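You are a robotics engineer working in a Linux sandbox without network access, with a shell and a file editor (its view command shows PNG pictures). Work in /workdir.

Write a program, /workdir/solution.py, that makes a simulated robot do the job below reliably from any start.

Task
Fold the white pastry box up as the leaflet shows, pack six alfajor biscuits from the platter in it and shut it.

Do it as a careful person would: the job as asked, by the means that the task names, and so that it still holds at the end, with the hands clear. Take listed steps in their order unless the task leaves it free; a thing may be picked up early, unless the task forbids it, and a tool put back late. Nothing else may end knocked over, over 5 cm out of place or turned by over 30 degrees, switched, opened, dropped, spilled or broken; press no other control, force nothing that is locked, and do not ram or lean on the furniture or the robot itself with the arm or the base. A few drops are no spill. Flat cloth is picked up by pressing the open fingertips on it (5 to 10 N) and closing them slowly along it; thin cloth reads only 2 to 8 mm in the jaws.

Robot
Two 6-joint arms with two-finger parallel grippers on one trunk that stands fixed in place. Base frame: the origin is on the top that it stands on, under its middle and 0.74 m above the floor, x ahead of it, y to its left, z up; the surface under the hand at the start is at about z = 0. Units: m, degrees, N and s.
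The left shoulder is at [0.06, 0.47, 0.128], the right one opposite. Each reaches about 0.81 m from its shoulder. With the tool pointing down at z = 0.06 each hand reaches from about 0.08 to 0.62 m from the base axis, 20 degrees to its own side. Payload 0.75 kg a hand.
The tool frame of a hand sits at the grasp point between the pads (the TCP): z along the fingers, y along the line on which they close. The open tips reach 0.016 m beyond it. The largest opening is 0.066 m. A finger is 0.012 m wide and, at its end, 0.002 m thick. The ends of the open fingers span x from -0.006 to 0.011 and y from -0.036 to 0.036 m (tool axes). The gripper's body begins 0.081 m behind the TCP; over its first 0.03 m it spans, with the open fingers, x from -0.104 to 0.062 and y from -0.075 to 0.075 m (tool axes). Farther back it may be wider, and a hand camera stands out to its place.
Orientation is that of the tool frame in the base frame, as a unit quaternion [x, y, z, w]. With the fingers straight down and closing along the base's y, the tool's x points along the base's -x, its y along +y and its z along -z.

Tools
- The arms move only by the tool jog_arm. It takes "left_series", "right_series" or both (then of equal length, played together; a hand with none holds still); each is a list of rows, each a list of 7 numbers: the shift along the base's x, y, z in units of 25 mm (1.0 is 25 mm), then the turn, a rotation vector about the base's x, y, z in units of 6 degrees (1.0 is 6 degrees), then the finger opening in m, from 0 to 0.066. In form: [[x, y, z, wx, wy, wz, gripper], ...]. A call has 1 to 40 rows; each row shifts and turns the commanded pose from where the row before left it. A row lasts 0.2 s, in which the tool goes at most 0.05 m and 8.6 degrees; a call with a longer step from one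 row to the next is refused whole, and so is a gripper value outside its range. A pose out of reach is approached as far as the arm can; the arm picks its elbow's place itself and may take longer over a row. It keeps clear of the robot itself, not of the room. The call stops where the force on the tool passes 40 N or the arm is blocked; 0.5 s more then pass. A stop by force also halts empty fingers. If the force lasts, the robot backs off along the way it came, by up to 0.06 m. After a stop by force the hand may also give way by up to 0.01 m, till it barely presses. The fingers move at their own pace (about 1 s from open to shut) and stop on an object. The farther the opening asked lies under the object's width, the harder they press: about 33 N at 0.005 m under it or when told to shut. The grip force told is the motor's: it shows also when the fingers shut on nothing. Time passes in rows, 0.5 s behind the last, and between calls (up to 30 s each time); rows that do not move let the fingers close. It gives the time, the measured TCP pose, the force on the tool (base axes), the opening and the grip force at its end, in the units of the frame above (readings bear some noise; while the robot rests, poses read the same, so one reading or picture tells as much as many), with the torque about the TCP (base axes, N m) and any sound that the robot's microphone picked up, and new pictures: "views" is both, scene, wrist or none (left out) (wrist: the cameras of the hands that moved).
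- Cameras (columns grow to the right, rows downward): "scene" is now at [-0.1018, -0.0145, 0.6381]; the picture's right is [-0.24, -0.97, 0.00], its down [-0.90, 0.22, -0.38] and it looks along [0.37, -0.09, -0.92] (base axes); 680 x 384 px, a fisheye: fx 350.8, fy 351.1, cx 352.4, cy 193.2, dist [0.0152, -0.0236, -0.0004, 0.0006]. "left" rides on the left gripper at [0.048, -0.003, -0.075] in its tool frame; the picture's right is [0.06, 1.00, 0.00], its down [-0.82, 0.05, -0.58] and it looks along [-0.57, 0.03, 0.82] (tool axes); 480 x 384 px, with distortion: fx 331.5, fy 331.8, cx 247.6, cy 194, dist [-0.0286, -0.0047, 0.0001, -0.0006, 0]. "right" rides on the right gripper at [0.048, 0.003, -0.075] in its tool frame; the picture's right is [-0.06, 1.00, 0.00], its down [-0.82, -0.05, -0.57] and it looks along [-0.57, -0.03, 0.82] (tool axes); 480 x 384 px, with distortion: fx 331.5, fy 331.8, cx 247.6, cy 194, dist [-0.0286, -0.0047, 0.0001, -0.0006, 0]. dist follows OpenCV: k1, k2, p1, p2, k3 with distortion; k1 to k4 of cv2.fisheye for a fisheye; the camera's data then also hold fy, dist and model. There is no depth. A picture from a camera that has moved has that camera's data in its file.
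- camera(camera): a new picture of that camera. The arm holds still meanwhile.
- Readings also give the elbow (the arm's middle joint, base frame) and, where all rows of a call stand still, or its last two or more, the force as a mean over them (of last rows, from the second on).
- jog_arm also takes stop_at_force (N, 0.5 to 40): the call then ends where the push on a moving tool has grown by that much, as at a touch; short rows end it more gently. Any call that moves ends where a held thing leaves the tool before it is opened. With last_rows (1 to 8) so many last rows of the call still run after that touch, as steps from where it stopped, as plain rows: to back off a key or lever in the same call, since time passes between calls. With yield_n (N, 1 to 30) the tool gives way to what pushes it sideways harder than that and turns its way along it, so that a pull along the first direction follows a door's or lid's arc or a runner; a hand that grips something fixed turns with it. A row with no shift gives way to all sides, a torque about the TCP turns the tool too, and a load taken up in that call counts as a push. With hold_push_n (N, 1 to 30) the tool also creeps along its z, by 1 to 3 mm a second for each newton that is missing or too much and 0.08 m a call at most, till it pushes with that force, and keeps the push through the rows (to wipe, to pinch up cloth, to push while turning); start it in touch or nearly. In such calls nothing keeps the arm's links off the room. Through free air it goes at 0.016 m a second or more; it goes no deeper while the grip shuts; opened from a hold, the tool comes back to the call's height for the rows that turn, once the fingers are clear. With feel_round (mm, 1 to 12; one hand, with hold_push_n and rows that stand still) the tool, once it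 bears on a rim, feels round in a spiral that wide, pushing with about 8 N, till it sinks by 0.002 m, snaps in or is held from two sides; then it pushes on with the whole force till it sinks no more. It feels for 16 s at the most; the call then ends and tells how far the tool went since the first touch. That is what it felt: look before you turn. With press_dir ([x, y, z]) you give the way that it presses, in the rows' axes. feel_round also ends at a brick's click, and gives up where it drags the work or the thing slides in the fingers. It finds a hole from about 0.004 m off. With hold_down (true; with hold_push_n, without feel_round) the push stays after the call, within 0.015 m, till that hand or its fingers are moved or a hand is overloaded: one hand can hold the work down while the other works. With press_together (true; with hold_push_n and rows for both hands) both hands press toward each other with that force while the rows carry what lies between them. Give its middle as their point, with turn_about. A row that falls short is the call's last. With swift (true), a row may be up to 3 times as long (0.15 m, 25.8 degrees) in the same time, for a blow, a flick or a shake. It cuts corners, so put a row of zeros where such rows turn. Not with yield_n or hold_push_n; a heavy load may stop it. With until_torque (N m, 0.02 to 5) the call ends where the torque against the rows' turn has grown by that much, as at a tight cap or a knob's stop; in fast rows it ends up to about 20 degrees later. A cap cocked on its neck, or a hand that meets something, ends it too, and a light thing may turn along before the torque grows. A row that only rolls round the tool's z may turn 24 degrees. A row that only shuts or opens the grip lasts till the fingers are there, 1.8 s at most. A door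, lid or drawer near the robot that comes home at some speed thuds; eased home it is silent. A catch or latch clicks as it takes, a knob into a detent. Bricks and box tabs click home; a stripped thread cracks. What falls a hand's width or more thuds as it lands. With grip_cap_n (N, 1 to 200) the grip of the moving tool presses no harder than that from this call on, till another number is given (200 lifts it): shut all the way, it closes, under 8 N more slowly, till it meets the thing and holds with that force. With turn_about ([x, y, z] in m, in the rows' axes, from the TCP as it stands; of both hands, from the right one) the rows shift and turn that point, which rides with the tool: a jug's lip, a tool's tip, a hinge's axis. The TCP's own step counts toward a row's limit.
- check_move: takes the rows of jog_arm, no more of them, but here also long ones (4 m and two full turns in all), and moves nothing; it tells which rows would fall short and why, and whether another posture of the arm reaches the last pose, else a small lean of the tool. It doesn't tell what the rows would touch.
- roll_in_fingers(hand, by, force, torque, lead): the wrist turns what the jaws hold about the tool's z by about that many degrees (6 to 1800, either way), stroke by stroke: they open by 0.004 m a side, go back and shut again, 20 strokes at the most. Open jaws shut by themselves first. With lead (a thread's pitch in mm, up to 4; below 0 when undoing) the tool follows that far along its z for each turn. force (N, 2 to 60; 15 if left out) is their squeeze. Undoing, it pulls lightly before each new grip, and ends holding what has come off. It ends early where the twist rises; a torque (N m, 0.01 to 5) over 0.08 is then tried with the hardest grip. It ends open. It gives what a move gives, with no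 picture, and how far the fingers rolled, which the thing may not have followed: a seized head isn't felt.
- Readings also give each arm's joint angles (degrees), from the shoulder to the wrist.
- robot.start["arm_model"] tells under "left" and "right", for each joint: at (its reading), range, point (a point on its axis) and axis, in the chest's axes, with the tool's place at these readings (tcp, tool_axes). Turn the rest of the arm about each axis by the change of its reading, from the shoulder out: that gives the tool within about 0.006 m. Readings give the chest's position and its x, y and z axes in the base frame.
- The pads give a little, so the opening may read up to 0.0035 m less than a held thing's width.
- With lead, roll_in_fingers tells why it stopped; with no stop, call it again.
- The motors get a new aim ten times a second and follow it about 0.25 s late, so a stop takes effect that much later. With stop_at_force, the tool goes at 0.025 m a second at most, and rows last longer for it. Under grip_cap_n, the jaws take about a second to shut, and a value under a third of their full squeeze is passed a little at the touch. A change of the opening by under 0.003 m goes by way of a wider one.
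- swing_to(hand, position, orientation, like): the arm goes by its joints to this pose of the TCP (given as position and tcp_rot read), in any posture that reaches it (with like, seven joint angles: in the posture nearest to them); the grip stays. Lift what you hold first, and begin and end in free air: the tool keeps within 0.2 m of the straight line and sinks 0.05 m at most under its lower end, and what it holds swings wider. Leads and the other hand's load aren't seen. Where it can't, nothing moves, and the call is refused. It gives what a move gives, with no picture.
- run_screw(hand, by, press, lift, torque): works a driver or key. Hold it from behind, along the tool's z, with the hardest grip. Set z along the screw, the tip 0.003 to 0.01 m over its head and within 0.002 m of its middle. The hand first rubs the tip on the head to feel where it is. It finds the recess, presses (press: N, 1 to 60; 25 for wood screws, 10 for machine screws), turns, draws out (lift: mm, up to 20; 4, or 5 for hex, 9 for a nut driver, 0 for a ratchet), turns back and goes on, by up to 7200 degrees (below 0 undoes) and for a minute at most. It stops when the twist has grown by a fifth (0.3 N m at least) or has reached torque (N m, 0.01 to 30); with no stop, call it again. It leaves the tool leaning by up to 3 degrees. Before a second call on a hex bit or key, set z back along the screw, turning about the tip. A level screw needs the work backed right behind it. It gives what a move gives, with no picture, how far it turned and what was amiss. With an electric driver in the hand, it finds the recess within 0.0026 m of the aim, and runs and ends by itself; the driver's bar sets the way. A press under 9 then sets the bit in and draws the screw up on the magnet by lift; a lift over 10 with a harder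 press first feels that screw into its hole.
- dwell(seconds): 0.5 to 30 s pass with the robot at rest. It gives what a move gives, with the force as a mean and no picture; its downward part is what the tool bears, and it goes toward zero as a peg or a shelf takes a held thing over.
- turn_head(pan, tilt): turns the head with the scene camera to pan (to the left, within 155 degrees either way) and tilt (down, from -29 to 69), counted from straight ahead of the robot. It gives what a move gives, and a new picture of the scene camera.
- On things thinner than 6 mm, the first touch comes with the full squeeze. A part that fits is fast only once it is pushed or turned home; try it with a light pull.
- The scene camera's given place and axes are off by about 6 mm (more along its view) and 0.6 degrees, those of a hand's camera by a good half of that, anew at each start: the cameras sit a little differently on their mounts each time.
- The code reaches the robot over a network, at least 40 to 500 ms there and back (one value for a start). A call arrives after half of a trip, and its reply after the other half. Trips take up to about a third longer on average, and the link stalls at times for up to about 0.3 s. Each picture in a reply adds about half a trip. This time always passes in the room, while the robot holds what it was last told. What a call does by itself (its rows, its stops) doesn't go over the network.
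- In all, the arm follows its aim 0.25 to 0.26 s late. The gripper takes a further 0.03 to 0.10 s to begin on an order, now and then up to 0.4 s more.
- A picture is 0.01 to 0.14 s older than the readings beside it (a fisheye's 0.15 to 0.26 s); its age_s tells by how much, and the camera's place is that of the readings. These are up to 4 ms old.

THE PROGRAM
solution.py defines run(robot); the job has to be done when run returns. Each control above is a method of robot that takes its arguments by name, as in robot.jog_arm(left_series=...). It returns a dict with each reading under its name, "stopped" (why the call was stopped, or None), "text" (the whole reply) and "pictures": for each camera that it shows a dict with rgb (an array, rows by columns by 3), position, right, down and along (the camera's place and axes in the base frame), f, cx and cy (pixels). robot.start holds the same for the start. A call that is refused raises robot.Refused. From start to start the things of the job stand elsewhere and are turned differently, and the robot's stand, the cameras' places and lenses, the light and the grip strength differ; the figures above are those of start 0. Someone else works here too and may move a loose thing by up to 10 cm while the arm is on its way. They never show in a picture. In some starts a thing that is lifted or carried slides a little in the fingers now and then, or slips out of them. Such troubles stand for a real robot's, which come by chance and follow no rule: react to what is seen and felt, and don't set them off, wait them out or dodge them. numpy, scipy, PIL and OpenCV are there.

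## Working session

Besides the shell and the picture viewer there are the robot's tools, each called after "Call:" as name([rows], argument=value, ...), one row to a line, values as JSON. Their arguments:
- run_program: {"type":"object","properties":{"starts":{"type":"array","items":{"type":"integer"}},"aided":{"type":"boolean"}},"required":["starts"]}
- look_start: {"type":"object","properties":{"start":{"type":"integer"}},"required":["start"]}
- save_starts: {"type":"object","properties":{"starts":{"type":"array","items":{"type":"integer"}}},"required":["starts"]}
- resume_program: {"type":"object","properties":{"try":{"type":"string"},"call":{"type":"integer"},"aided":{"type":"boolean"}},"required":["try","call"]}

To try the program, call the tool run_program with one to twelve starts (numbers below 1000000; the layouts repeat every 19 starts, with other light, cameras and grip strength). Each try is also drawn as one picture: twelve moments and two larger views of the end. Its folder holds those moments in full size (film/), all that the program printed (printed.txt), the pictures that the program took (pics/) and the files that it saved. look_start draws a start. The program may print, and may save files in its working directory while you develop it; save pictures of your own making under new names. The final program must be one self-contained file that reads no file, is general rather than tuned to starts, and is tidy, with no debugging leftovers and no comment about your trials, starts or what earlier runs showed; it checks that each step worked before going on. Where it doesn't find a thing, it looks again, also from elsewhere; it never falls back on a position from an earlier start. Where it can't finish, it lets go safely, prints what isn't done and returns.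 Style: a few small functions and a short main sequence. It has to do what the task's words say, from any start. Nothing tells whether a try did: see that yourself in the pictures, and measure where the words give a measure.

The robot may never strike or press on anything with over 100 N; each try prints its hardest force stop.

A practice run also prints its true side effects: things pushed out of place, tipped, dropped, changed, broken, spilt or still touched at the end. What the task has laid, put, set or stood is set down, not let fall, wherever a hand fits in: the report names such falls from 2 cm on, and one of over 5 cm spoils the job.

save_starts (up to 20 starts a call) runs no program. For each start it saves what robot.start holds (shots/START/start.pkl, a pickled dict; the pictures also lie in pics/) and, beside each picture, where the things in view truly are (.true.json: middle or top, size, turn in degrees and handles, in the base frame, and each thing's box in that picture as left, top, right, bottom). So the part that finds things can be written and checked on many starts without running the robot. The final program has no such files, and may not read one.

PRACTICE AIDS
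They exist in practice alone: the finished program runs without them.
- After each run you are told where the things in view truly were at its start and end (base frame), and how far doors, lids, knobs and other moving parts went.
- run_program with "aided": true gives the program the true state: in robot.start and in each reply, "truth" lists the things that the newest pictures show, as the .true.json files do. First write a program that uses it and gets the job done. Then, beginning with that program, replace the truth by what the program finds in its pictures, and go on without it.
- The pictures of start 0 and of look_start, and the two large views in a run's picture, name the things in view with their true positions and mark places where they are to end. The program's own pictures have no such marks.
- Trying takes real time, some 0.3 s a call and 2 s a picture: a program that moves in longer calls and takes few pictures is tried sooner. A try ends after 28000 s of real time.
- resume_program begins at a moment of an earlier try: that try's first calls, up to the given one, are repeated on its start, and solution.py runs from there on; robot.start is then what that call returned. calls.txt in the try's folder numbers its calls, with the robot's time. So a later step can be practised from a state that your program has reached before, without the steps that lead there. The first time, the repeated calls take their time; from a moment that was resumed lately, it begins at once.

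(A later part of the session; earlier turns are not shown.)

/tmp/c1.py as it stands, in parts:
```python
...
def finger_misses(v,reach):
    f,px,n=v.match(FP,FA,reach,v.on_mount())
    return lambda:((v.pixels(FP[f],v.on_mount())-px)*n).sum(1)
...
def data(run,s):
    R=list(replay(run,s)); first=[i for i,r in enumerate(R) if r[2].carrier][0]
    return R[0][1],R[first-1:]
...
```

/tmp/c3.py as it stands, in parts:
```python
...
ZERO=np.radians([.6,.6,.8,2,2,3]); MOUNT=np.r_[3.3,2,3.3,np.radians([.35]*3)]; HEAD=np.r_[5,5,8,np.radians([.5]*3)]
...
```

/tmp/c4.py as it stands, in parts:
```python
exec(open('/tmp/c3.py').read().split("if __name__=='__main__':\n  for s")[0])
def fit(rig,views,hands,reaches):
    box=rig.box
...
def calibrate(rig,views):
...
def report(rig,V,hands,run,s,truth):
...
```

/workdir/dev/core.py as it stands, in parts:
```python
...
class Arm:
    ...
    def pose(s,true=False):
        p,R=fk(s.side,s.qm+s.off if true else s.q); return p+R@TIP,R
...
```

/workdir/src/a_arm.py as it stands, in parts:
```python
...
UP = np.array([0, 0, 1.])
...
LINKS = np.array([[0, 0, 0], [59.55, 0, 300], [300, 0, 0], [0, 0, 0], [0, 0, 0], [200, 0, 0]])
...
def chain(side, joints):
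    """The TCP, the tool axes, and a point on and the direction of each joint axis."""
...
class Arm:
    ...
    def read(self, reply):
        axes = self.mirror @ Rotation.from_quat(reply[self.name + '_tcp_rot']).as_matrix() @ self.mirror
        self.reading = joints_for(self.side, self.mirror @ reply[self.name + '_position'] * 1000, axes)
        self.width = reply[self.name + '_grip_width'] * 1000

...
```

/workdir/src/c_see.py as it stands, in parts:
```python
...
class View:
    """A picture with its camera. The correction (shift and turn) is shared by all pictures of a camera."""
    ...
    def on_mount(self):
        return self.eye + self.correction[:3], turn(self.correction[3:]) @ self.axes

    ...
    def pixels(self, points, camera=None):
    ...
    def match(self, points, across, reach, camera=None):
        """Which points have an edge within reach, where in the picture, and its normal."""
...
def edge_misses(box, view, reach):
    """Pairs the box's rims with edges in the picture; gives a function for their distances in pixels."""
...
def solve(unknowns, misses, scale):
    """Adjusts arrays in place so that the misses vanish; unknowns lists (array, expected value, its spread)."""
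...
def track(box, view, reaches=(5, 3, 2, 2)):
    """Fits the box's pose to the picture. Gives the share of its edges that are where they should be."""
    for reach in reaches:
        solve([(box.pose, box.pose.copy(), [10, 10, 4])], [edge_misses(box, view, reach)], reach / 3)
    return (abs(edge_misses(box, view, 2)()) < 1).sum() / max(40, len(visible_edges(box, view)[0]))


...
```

```bash
cd /workdir; cat > /tmp/c5.py <<'EOF'
exec(open('/tmp/c4.py').read().split("if __name__=='__main__':\n  for s")[0])
def torque(side,q):
    tcp,axes,points,directions=chain(side,q); t=np.zeros(6)
    for centre, mass, joints in ((.35 * points[1] + .65 * points[2], .8, 2),(.47 * points[2] + .53 * points[3], .65, 3),(tcp + axes @ [-12, 0, -125], .9, 6)):
        t[:joints] += (directions * np.cross(centre - points, -9.81e-3 * mass * UP)).sum(1)[:joints]
    return t
OUT={}
for s in (4,7,14):
    rig,R=data(42,s); box=rig.box; box.pose[:]=R[0][3]['truth']['pose']; track(box,R[0][2]); t=time.time()
    V=[r[2] for r in R if r[0]<(99 if s!=14 else 40)]
    if s==14: rig.arms=rig.arms[:1]
    hands=calibrate(rig,V); box.pose[:]=R[0][3]['truth']['pose']
    H=[v for v in V if v.carrier]
    for v in H: v.r0=v.reading.copy(); v.reading=v.reading.copy()
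    for reach in (12,8,5,3,3,2):
        M=[finger_misses(v,3) for v in hands]
        solve([u for a in rig.arms for u in((a.zero,0,ZERO),(a.mount,0,MOUNT))]+[(v.reading,v.r0,np.radians([.1,.1,.1,.3,.3,.3])) for v in H],[edge_misses(box,v,reach) for v in H]+[lambda m=m:np.tile(m(),W) for m in M],reach/3)
    report(rig,H,hands,42,s,0)
    for v in H: print(v.carrier.side,np.degrees(v.r0).round().astype(int),np.degrees(v.reading-v.r0),torque(v.carrier.side,v.r0))
EOF
python3 /tmp/c5.py
```

```text
  fingers [-0.74 -3.01  0.27  0.37 -0.01 -0.29] 34
  fingers [ 4.46 -2.33 -4.52 -0.    0.05  0.29] 34
4 [ 198.05 -142.73  177.54] 0 head [-8.35 -4.03 -3.59 -0.06  0.25  0.67]
    [ 1.33  0.9  -1.26 -0.97  3.    0.97] [-1.04 -3.44  0.12  0.25  0.17 -0.5 ]
    [-0.34  0.43 -0.41  0.19  0.87 -1.52] [ 4.16 -2.63 -4.81 -0.17  0.27  0.28]
   rms [0.3  0.24 0.21 0.32 0.5  0.2  0.27 0.35 0.21 0.18 0.16 0.28 0.28 0.16 0.17 0.46] [34, 34]
   touch [2.96 1.08 3.68]
1 [-68  13  -8  -3  81  25] [-0.06  0.13 -0.01 -0.04 -0.11 -0.08] [ 0.    6.38  3.79  0.07  0.14 -0.  ]
1 [-71  30 -11 -19  79  26] [ 0.05 -0.03 -0.01 -0.01  0.15 -0.12] [ 0.    7.55  3.49  0.23 -0.01 -0.04]
1 [-72  30 -11  20  65  14] [-0.04  0.02 -0.06  0.03 -0.41  0.14] [ 0.    7.71  3.65 -0.16  0.15  0.04]
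1 [-61  37 -19 -21  48  43] [-0.08 -0.06 -0.04 -0.2   0.07  0.22] [0.   8.45 3.84 0.21 0.31 0.  ]
1 [-92  45 -37  15  68  -5] [-0.07 -0.04 -0.01 -0.19  0.05 -0.11] [ 0.    9.04  3.88 -0.16  0.25  0.03]
1 [-74  24  -6  -4  62 109] [ 0.01 -0.06  0.03 -0.1   0.49  0.08] [0.   7.15 3.54 0.13 0.07 0.02]
1 [-63   8  29 -54  24 165] [ 0.09  0.06  0.17  0.06  0.49 -0.2 ] [0.   5.3  3.24 0.25 0.04 0.07]
1 [-61   9  29 -58  23 -11] [ 0.09  0.08  0.01  0.26 -0.16 -0.08] [ 0.    5.45  3.32  0.1   0.17 -0.07]
1 [-69  26  -7  -4  62 -64] [ 0.05 -0.02 -0.03  0.21 -0.17  0.03] [ 0.    7.37  3.64 -0.05  0.16 -0.02]
1 [-60  37 -25 -20  75 -54] [-0.   -0.05 -0.07 -0.05 -0.33  0.13] [ 0.    8.33  3.69  0.13  0.09 -0.02]
-1 [ 34 -38  42   4  83 -54] [ 0.04  0.07  0.05  0.18 -0.16  0.02] [ 0.    0.93  3.76 -0.13  0.1  -0.  ]
-1 [ 51 -17  51  17  69 -44] [-0.02  0.   -0.02 -0.08 -0.08  0.1 ] [ 0.    2.4   2.98 -0.2  -0.09  0.04]
-1 [ 51 -17  51 -22  46 -22] [ 0.03 -0.03 -0.03  0.07 -0.12 -0.03] [ 0.    2.59  3.25  0.1   0.18 -0.04]
-1 [ 34  -2  41  40  39 -82] [ 0.02 -0.06 -0.06  0.1   0.05 -0.15] [ 0.    4.06  3.1  -0.26  0.06  0.  ]
-1 [ 95  -3  38 -23  45  24] [-0.09  0.02  0.02 -0.28  0.19 -0.  ] [ 0.    4.08  3.24  0.16  0.18 -0.03]
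-1 [  55  -24   53    7   53 -125] [0.01 0.01 0.03 0.01 0.14 0.05] [ 0.    1.84  3.22 -0.13  0.02 -0.02]
  fingers [ 1.36  2.76  4.43 -0.21  0.05 -0.  ] 34
  fingers [-0.13 -0.62  5.06 -0.03  0.05  0.12] 34
7 [ 199.04 -139.54  178.35] 0 head [-6.3  -1.46  0.04  0.35 -0.01 -0.26]
    [ 0.01  0.4  -0.59  0.82  1.02  3.06] [ 1.32  2.58  4.47 -0.31  0.06 -0.02]
    [-0.38 -0.06 -0.07 -0.37  1.02  2.86] [-0.21 -0.53  5.1   0.01  0.1   0.16]
   rms [0.3  0.15 0.22 0.28 0.39 0.18 0.16 0.21 0.2  0.16 0.18 0.32 0.26 0.2  0.16 0.33] [34, 34]
   touch [3.25 2.4  2.51]
1 [-69  13  -7  -2  80  22] [-0.04  0.08 -0.03 -0.12 -0.12 -0.  ] [ 0.    6.3   3.79  0.06  0.15 -0.  ]
1 [-72  29 -10 -19  78  24] [ 0.   -0.02 -0.02 -0.14 -0.02 -0.06] [ 0.    7.49  3.49  0.23  0.   -0.04]
1 [-72  29 -10  20  66  12] [-0.05  0.03 -0.03  0.03 -0.22  0.14] [ 0.    7.68  3.64 -0.16  0.14  0.04]
1 [-61  36 -17 -20  47  41] [-0.05 -0.05 -0.03 -0.09 -0.02  0.19] [ 0.    8.36  3.84  0.2   0.32 -0.  ]
1 [-92  46 -40  15  70  -6] [ 0.   -0.02 -0.02 -0.06 -0.04 -0.02] [ 0.    9.12  3.9  -0.16  0.24  0.02]
1 [-75  24  -5  -3  62 107] [-0.04 -0.02  0.03 -0.2   0.35  0.04] [0.   7.12 3.53 0.13 0.07 0.02]
1 [-65   7  31 -53  22 162] [-0.02  0.03  0.11  0.06  0.48 -0.11] [0.   5.21 3.24 0.23 0.06 0.07]
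1 [-63   8  30 -54  21 -16] [ 0.09  0.06  0.05  0.18 -0.21 -0.09] [ 0.    5.36  3.31  0.08  0.21 -0.07]
1 [-69  25  -6  -3  61 -67] [ 0.07 -0.03 -0.02  0.24 -0.03 -0.05] [ 0.    7.32  3.62 -0.06  0.16 -0.02]
1 [-60  36 -23 -20  73 -55] [ 0.04 -0.05 -0.04  0.11 -0.14 -0.  ] [ 0.    8.24  3.68  0.13  0.09 -0.02]
-1 [ 34 -37  41   5  83 -56] [-0.01  0.06  0.05  0.01 -0.15  0.08] [ 0.    1.06  3.74 -0.14  0.09  0.  ]
-1 [ 50 -16  51  16  69 -47] [-0.03 -0.   -0.02 -0.15 -0.07  0.08] [ 0.    2.38  2.94 -0.2  -0.1   0.04]
-1 [ 50 -17  51 -21  45 -26] [ 0.01 -0.01 -0.02  0.09 -0.09  0.03] [ 0.    2.65  3.26  0.08  0.19 -0.04]
-1 [ 35  -1  40  39  40 -82] [ 0.01 -0.02 -0.02  0.11  0.15 -0.04] [ 0.    4.18  3.12 -0.27  0.06 -0.  ]
-1 [ 95  -5  39 -23  45  23] [-0.03 -0.02 -0.02 -0.05 -0.02  0.1 ] [ 0.    3.97  3.25  0.16  0.18 -0.03]
-1 [  54  -23   53    8   53 -129] [ 0.03 -0.01  0.03 -0.02  0.2  -0.22] [ 0.    1.92  3.18 -0.14  0.01 -0.02]
  fingers [-3.07  0.38  4.4  -0.06 -0.    0.04] 34
14 [ 204.02 -145.53  179.04] 0 head [  1.12  -2.48 -11.09   0.05  -0.07   0.04]
    [-0.28  1.02 -1.22  1.06  0.95  2.67] [-3.45  0.15  4.29 -0.19  0.26 -0.  ]
   rms [0.29 0.21 0.19 0.28 0.31 0.16 0.2  0.28 0.2  0.21] [34]
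   touch [3.47 1.96 6.88]
1 [-70  13  -8  -2  81  22] [-0.1   0.12 -0.01 -0.18 -0.04 -0.  ] [ 0.    6.32  3.8   0.06  0.15 -0.  ]
1 [-72  29 -10 -19  78  24] [ 0.02 -0.04 -0.03 -0.14  0.02 -0.07] [ 0.    7.52  3.49  0.23  0.   -0.04]
1 [-72  29 -10  20  66  11] [-0.03  0.01 -0.01  0.02  0.01  0.08] [ 0.    7.67  3.63 -0.17  0.14  0.04]
1 [-62  36 -17 -20  47  40] [-0.02 -0.05 -0.03  0.04 -0.06  0.18] [ 0.    8.38  3.84  0.2   0.32 -0.  ]
1 [-92  46 -39  15  70  -6] [ 0.05  0.05  0.03 -0.1   0.23  0.09] [ 0.    9.1   3.89 -0.16  0.24  0.02]
1 [-75  24  -6  -3  62 107] [-0.03 -0.02  0.02 -0.15  0.3   0.02] [0.   7.16 3.54 0.12 0.07 0.02]
1 [-64   7  30 -53  22 162] [ 0.01  0.06  0.09  0.13  0.13 -0.09] [0.   5.21 3.25 0.23 0.06 0.07]
1 [-63   8  31 -59  20 -12] [ 0.03  0.05 -0.    0.16 -0.43 -0.06] [ 0.    5.33  3.3   0.08  0.18 -0.07]
1 [-69  26  -7  -4  62 -67] [ 0.05 -0.06 -0.02  0.2  -0.02 -0.09] [ 0.    7.33  3.62 -0.06  0.15 -0.02]
1 [-60  36 -23 -20  73 -55] [ 0.03 -0.09 -0.05  0.06 -0.13 -0.02] [ 0.    8.21  3.68  0.13  0.09 -0.03]
```

```bash
cd /workdir; cat > /tmp/c6.py <<'EOF'
exec(open('/tmp/c5.py').read().split("OUT={}")[0])
SH=np.zeros(3); FLEX=np.zeros(6); PLAY=np.zeros(6); LK=np.zeros(4)
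def finger_misses(v,reach):
    f,px,n=v.match(FP+SH,FA,reach,v.on_mount())
    return lambda:((v.pixels(FP[f]+SH,v.on_mount())-px)*n).sum(1)
L0=LINKS.copy()
def camera(self):
    eye,axes=self.on_mount()
    if not self.carrier: return eye,axes
    if not hasattr(self,'tq'): self.tq=torque(self.carrier.side,self.reading)
    LINKS[:]=L0; LINKS[1,0]+=LK[0]; LINKS[1,2]+=LK[1]; LINKS[2,0]+=LK[2]; LINKS[5,0]+=LK[3]
    tcp,tool=chain(self.carrier.side,self.reading+self.carrier.zero+np.radians(FLEX*self.tq+PLAY*np.tanh(self.tq/.05)))[:2]
    return tcp+tool@eye,tool@axes
View.camera=camera
D=[]
for s in (4,7,14):
    rig,R=data(42,s); box=rig.box; box.pose[:]=R[0][3]['truth']['pose']; track(box,R[0][2]); t=time.time()
    V=[r[2] for r in R if r[0]<(99 if s!=14 else 40)]
    if s==14: rig.arms=rig.arms[:1]
    hands=calibrate(rig,V); box.pose[:]=R[0][3]['truth']['pose']; D.append((s,rig,V[1:],hands))
for name,extra in (('none',[]),('shift',[(SH,0,[3,3,3])]),('flex',[(SH,0,[3,3,3]),(FLEX,0,[.001,.2,.2,1,1,1])]),('play',[(SH,0,[3,3,3]),(FLEX,0,[.001,.2,.2,1,1,1]),(PLAY,0,[.001,.001,.001,.2,.2,.2])]),('links',[(SH,0,[3,3,3]),(FLEX,0,[.001,.2,.2,1,1,1]),(LK,0,[2,2,2,2])])):
    if name=='links': PLAY[:]=0
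    for reach in ((12,8,5,3,3,2) if name=='none' else (4,3,3,2)):
        M=[finger_misses(v,3) for s,rig,V,hands in D for v in hands]
        solve(extra+[u for s,rig,V,hands in D for a in rig.arms for u in((a.zero,0,ZERO),(a.mount,0,MOUNT))],[edge_misses(rig.box,v,reach) for s,rig,V,hands in D for v in V]+[lambda m=m:np.tile(m(),W) for m in M],reach/3)
    print(name,'SH',SH,'FLEX',FLEX,'PLAY',PLAY,'LK',LK,'rms',np.array([np.mean([np.mean(abs(edge_misses(rig.box,v,3)())) for v in V]) for s,rig,V,hands in D]))
    if name in('shift','flex'):
        for s,rig,V,hands in D: report(rig,V,hands,42,s,0)
EOF
python3 /tmp/c6.py
```

```text
  fingers [-0.74 -3.01  0.27  0.37 -0.01 -0.29] 34
  fingers [ 4.46 -2.33 -4.52 -0.    0.05  0.29] 34
  fingers [ 1.36  2.76  4.43 -0.21  0.05 -0.  ] 34
  fingers [-0.13 -0.62  5.06 -0.03  0.05  0.12] 34
  fingers [-3.07  0.38  4.4  -0.06 -0.    0.04] 34
none SH [0. 0. 0.] FLEX [0. 0. 0. 0. 0. 0.] PLAY [0. 0. 0. 0. 0. 0.] LK [0. 0. 0. 0.] rms [0.88 0.71 1.02]
shift SH [-1.82 -0.36  0.36] FLEX [0. 0. 0. 0. 0. 0.] PLAY [0. 0. 0. 0. 0. 0.] LK [0. 0. 0. 0.] rms [0.7  0.51 0.66]
4 [ 198.05 -142.73  177.54] 0 head [-8.35 -4.03 -3.59 -0.06  0.25  0.67]
    [ 1.34  0.82 -1.03 -0.83  3.05  0.87] [-2.53 -3.65  0.69  0.33 -0.06 -0.46]
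    [-0.52  0.64 -0.48  0.15  1.01 -1.57] [ 2.74 -3.21 -4.17 -0.29  0.    0.26]
   rms [0.35 0.74 1.14 0.93 0.78 0.44 0.56 0.43 1.31 0.98 0.25 0.66 0.62 0.51 0.53 0.92] [34, 34]
   touch [2.33 0.6  3.23]
7 [ 199.04 -139.54  178.35] 0 head [-6.3  -1.46  0.04  0.35 -0.01 -0.26]
    [-0.01  0.21 -0.32  0.91  0.96  3.03] [-0.32  2.22  4.94 -0.31 -0.08 -0.03]
    [-0.34 -0.19  0.13 -0.6   0.95  3.15] [-1.76 -1.18  5.6  -0.14 -0.09  0.09]
   rms [0.41 0.36 0.61 0.5  0.85 0.22 0.3  0.52 0.49 0.94 0.3  0.43 0.38 0.33 0.89 0.69] [34, 34]
   touch [3.55 2.74 2.93]
14 [ 204.02 -145.53  179.04] 0 head [  1.12  -2.48 -11.09   0.05  -0.07   0.04]
    [-0.09  0.89 -1.04  0.81  0.93  2.94] [-5.43 -0.01  4.53 -0.08  0.39  0.04]
   rms [0.37 0.67 0.76 0.44 1.24 0.51 0.32 0.61 0.71 1.  ] [34]
   touch [3.74 2.29 7.15]
flex SH [-2.03 -0.41  0.64] FLEX [ 0.   -0.   -0.17  0.    0.51 -0.32] PLAY [0. 0. 0. 0. 0. 0.] LK [0. 0. 0. 0.] rms [0.58 0.47 0.61]
4 [ 198.05 -142.73  177.54] 0 head [-8.35 -4.03 -3.59 -0.06  0.25  0.67]
    [ 1.39  0.81 -0.44 -0.88  3.07  0.88] [-2.75 -3.65  0.95  0.35 -0.05 -0.47]
    [-0.53  0.49  0.13  0.16  0.97 -1.54] [ 2.27 -3.49 -4.07 -0.39  0.18  0.19]
   rms [0.32 0.5  0.79 0.87 0.56 0.4  0.43 0.44 0.73 1.14 0.23 0.61 0.71 0.42 0.49 0.66] [34, 34]
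   touch [-1.08 -2.53 -0.02]
7 [ 199.04 -139.54  178.35] 0 head [-6.3  -1.46  0.04  0.35 -0.01 -0.26]
    [0.05 0.22 0.24 0.82 0.98 3.09] [-0.59  2.18  5.18 -0.3  -0.03 -0.04]
    [-0.32 -0.27  0.67 -0.54  0.95  3.13] [-2.26 -1.24  5.69 -0.18  0.13  0.12]
   rms [0.32 0.59 0.53 0.46 0.64 0.22 0.43 0.4  0.43 0.71 0.29 0.46 0.39 0.25 0.54 0.83] [34, 34]
   touch [ 0.07 -0.38 -0.38]
14 [ 204.02 -145.53  179.04] 0 head [  1.12  -2.48 -11.09   0.05  -0.07   0.04]
    [-0.03  0.9  -0.48  0.7   0.96  2.99] [-5.71 -0.09  4.77 -0.09  0.44  0.03]
   rms [0.35 0.67 0.6  0.41 1.13 0.46 0.34 0.59 0.74 0.83] [34]
   touch [ 0.23 -0.85  3.83]
play SH [-1.88 -0.48  0.57] FLEX [ 0.   -0.   -0.14  0.6   0.49  0.  ] PLAY [ 0.    0.   -0.   -0.1  -0.03 -0.05] LK [0. 0. 0. 0.] rms [0.57 0.48 0.58]
links SH [-1.88 -0.44 -0.73] FLEX [ 0.    0.02 -0.08  0.13  0.36 -0.11] PLAY [0. 0. 0. 0. 0. 0.] LK [0.26 0.85 1.37 1.84] rms [0.63 0.41 0.6 ]
```

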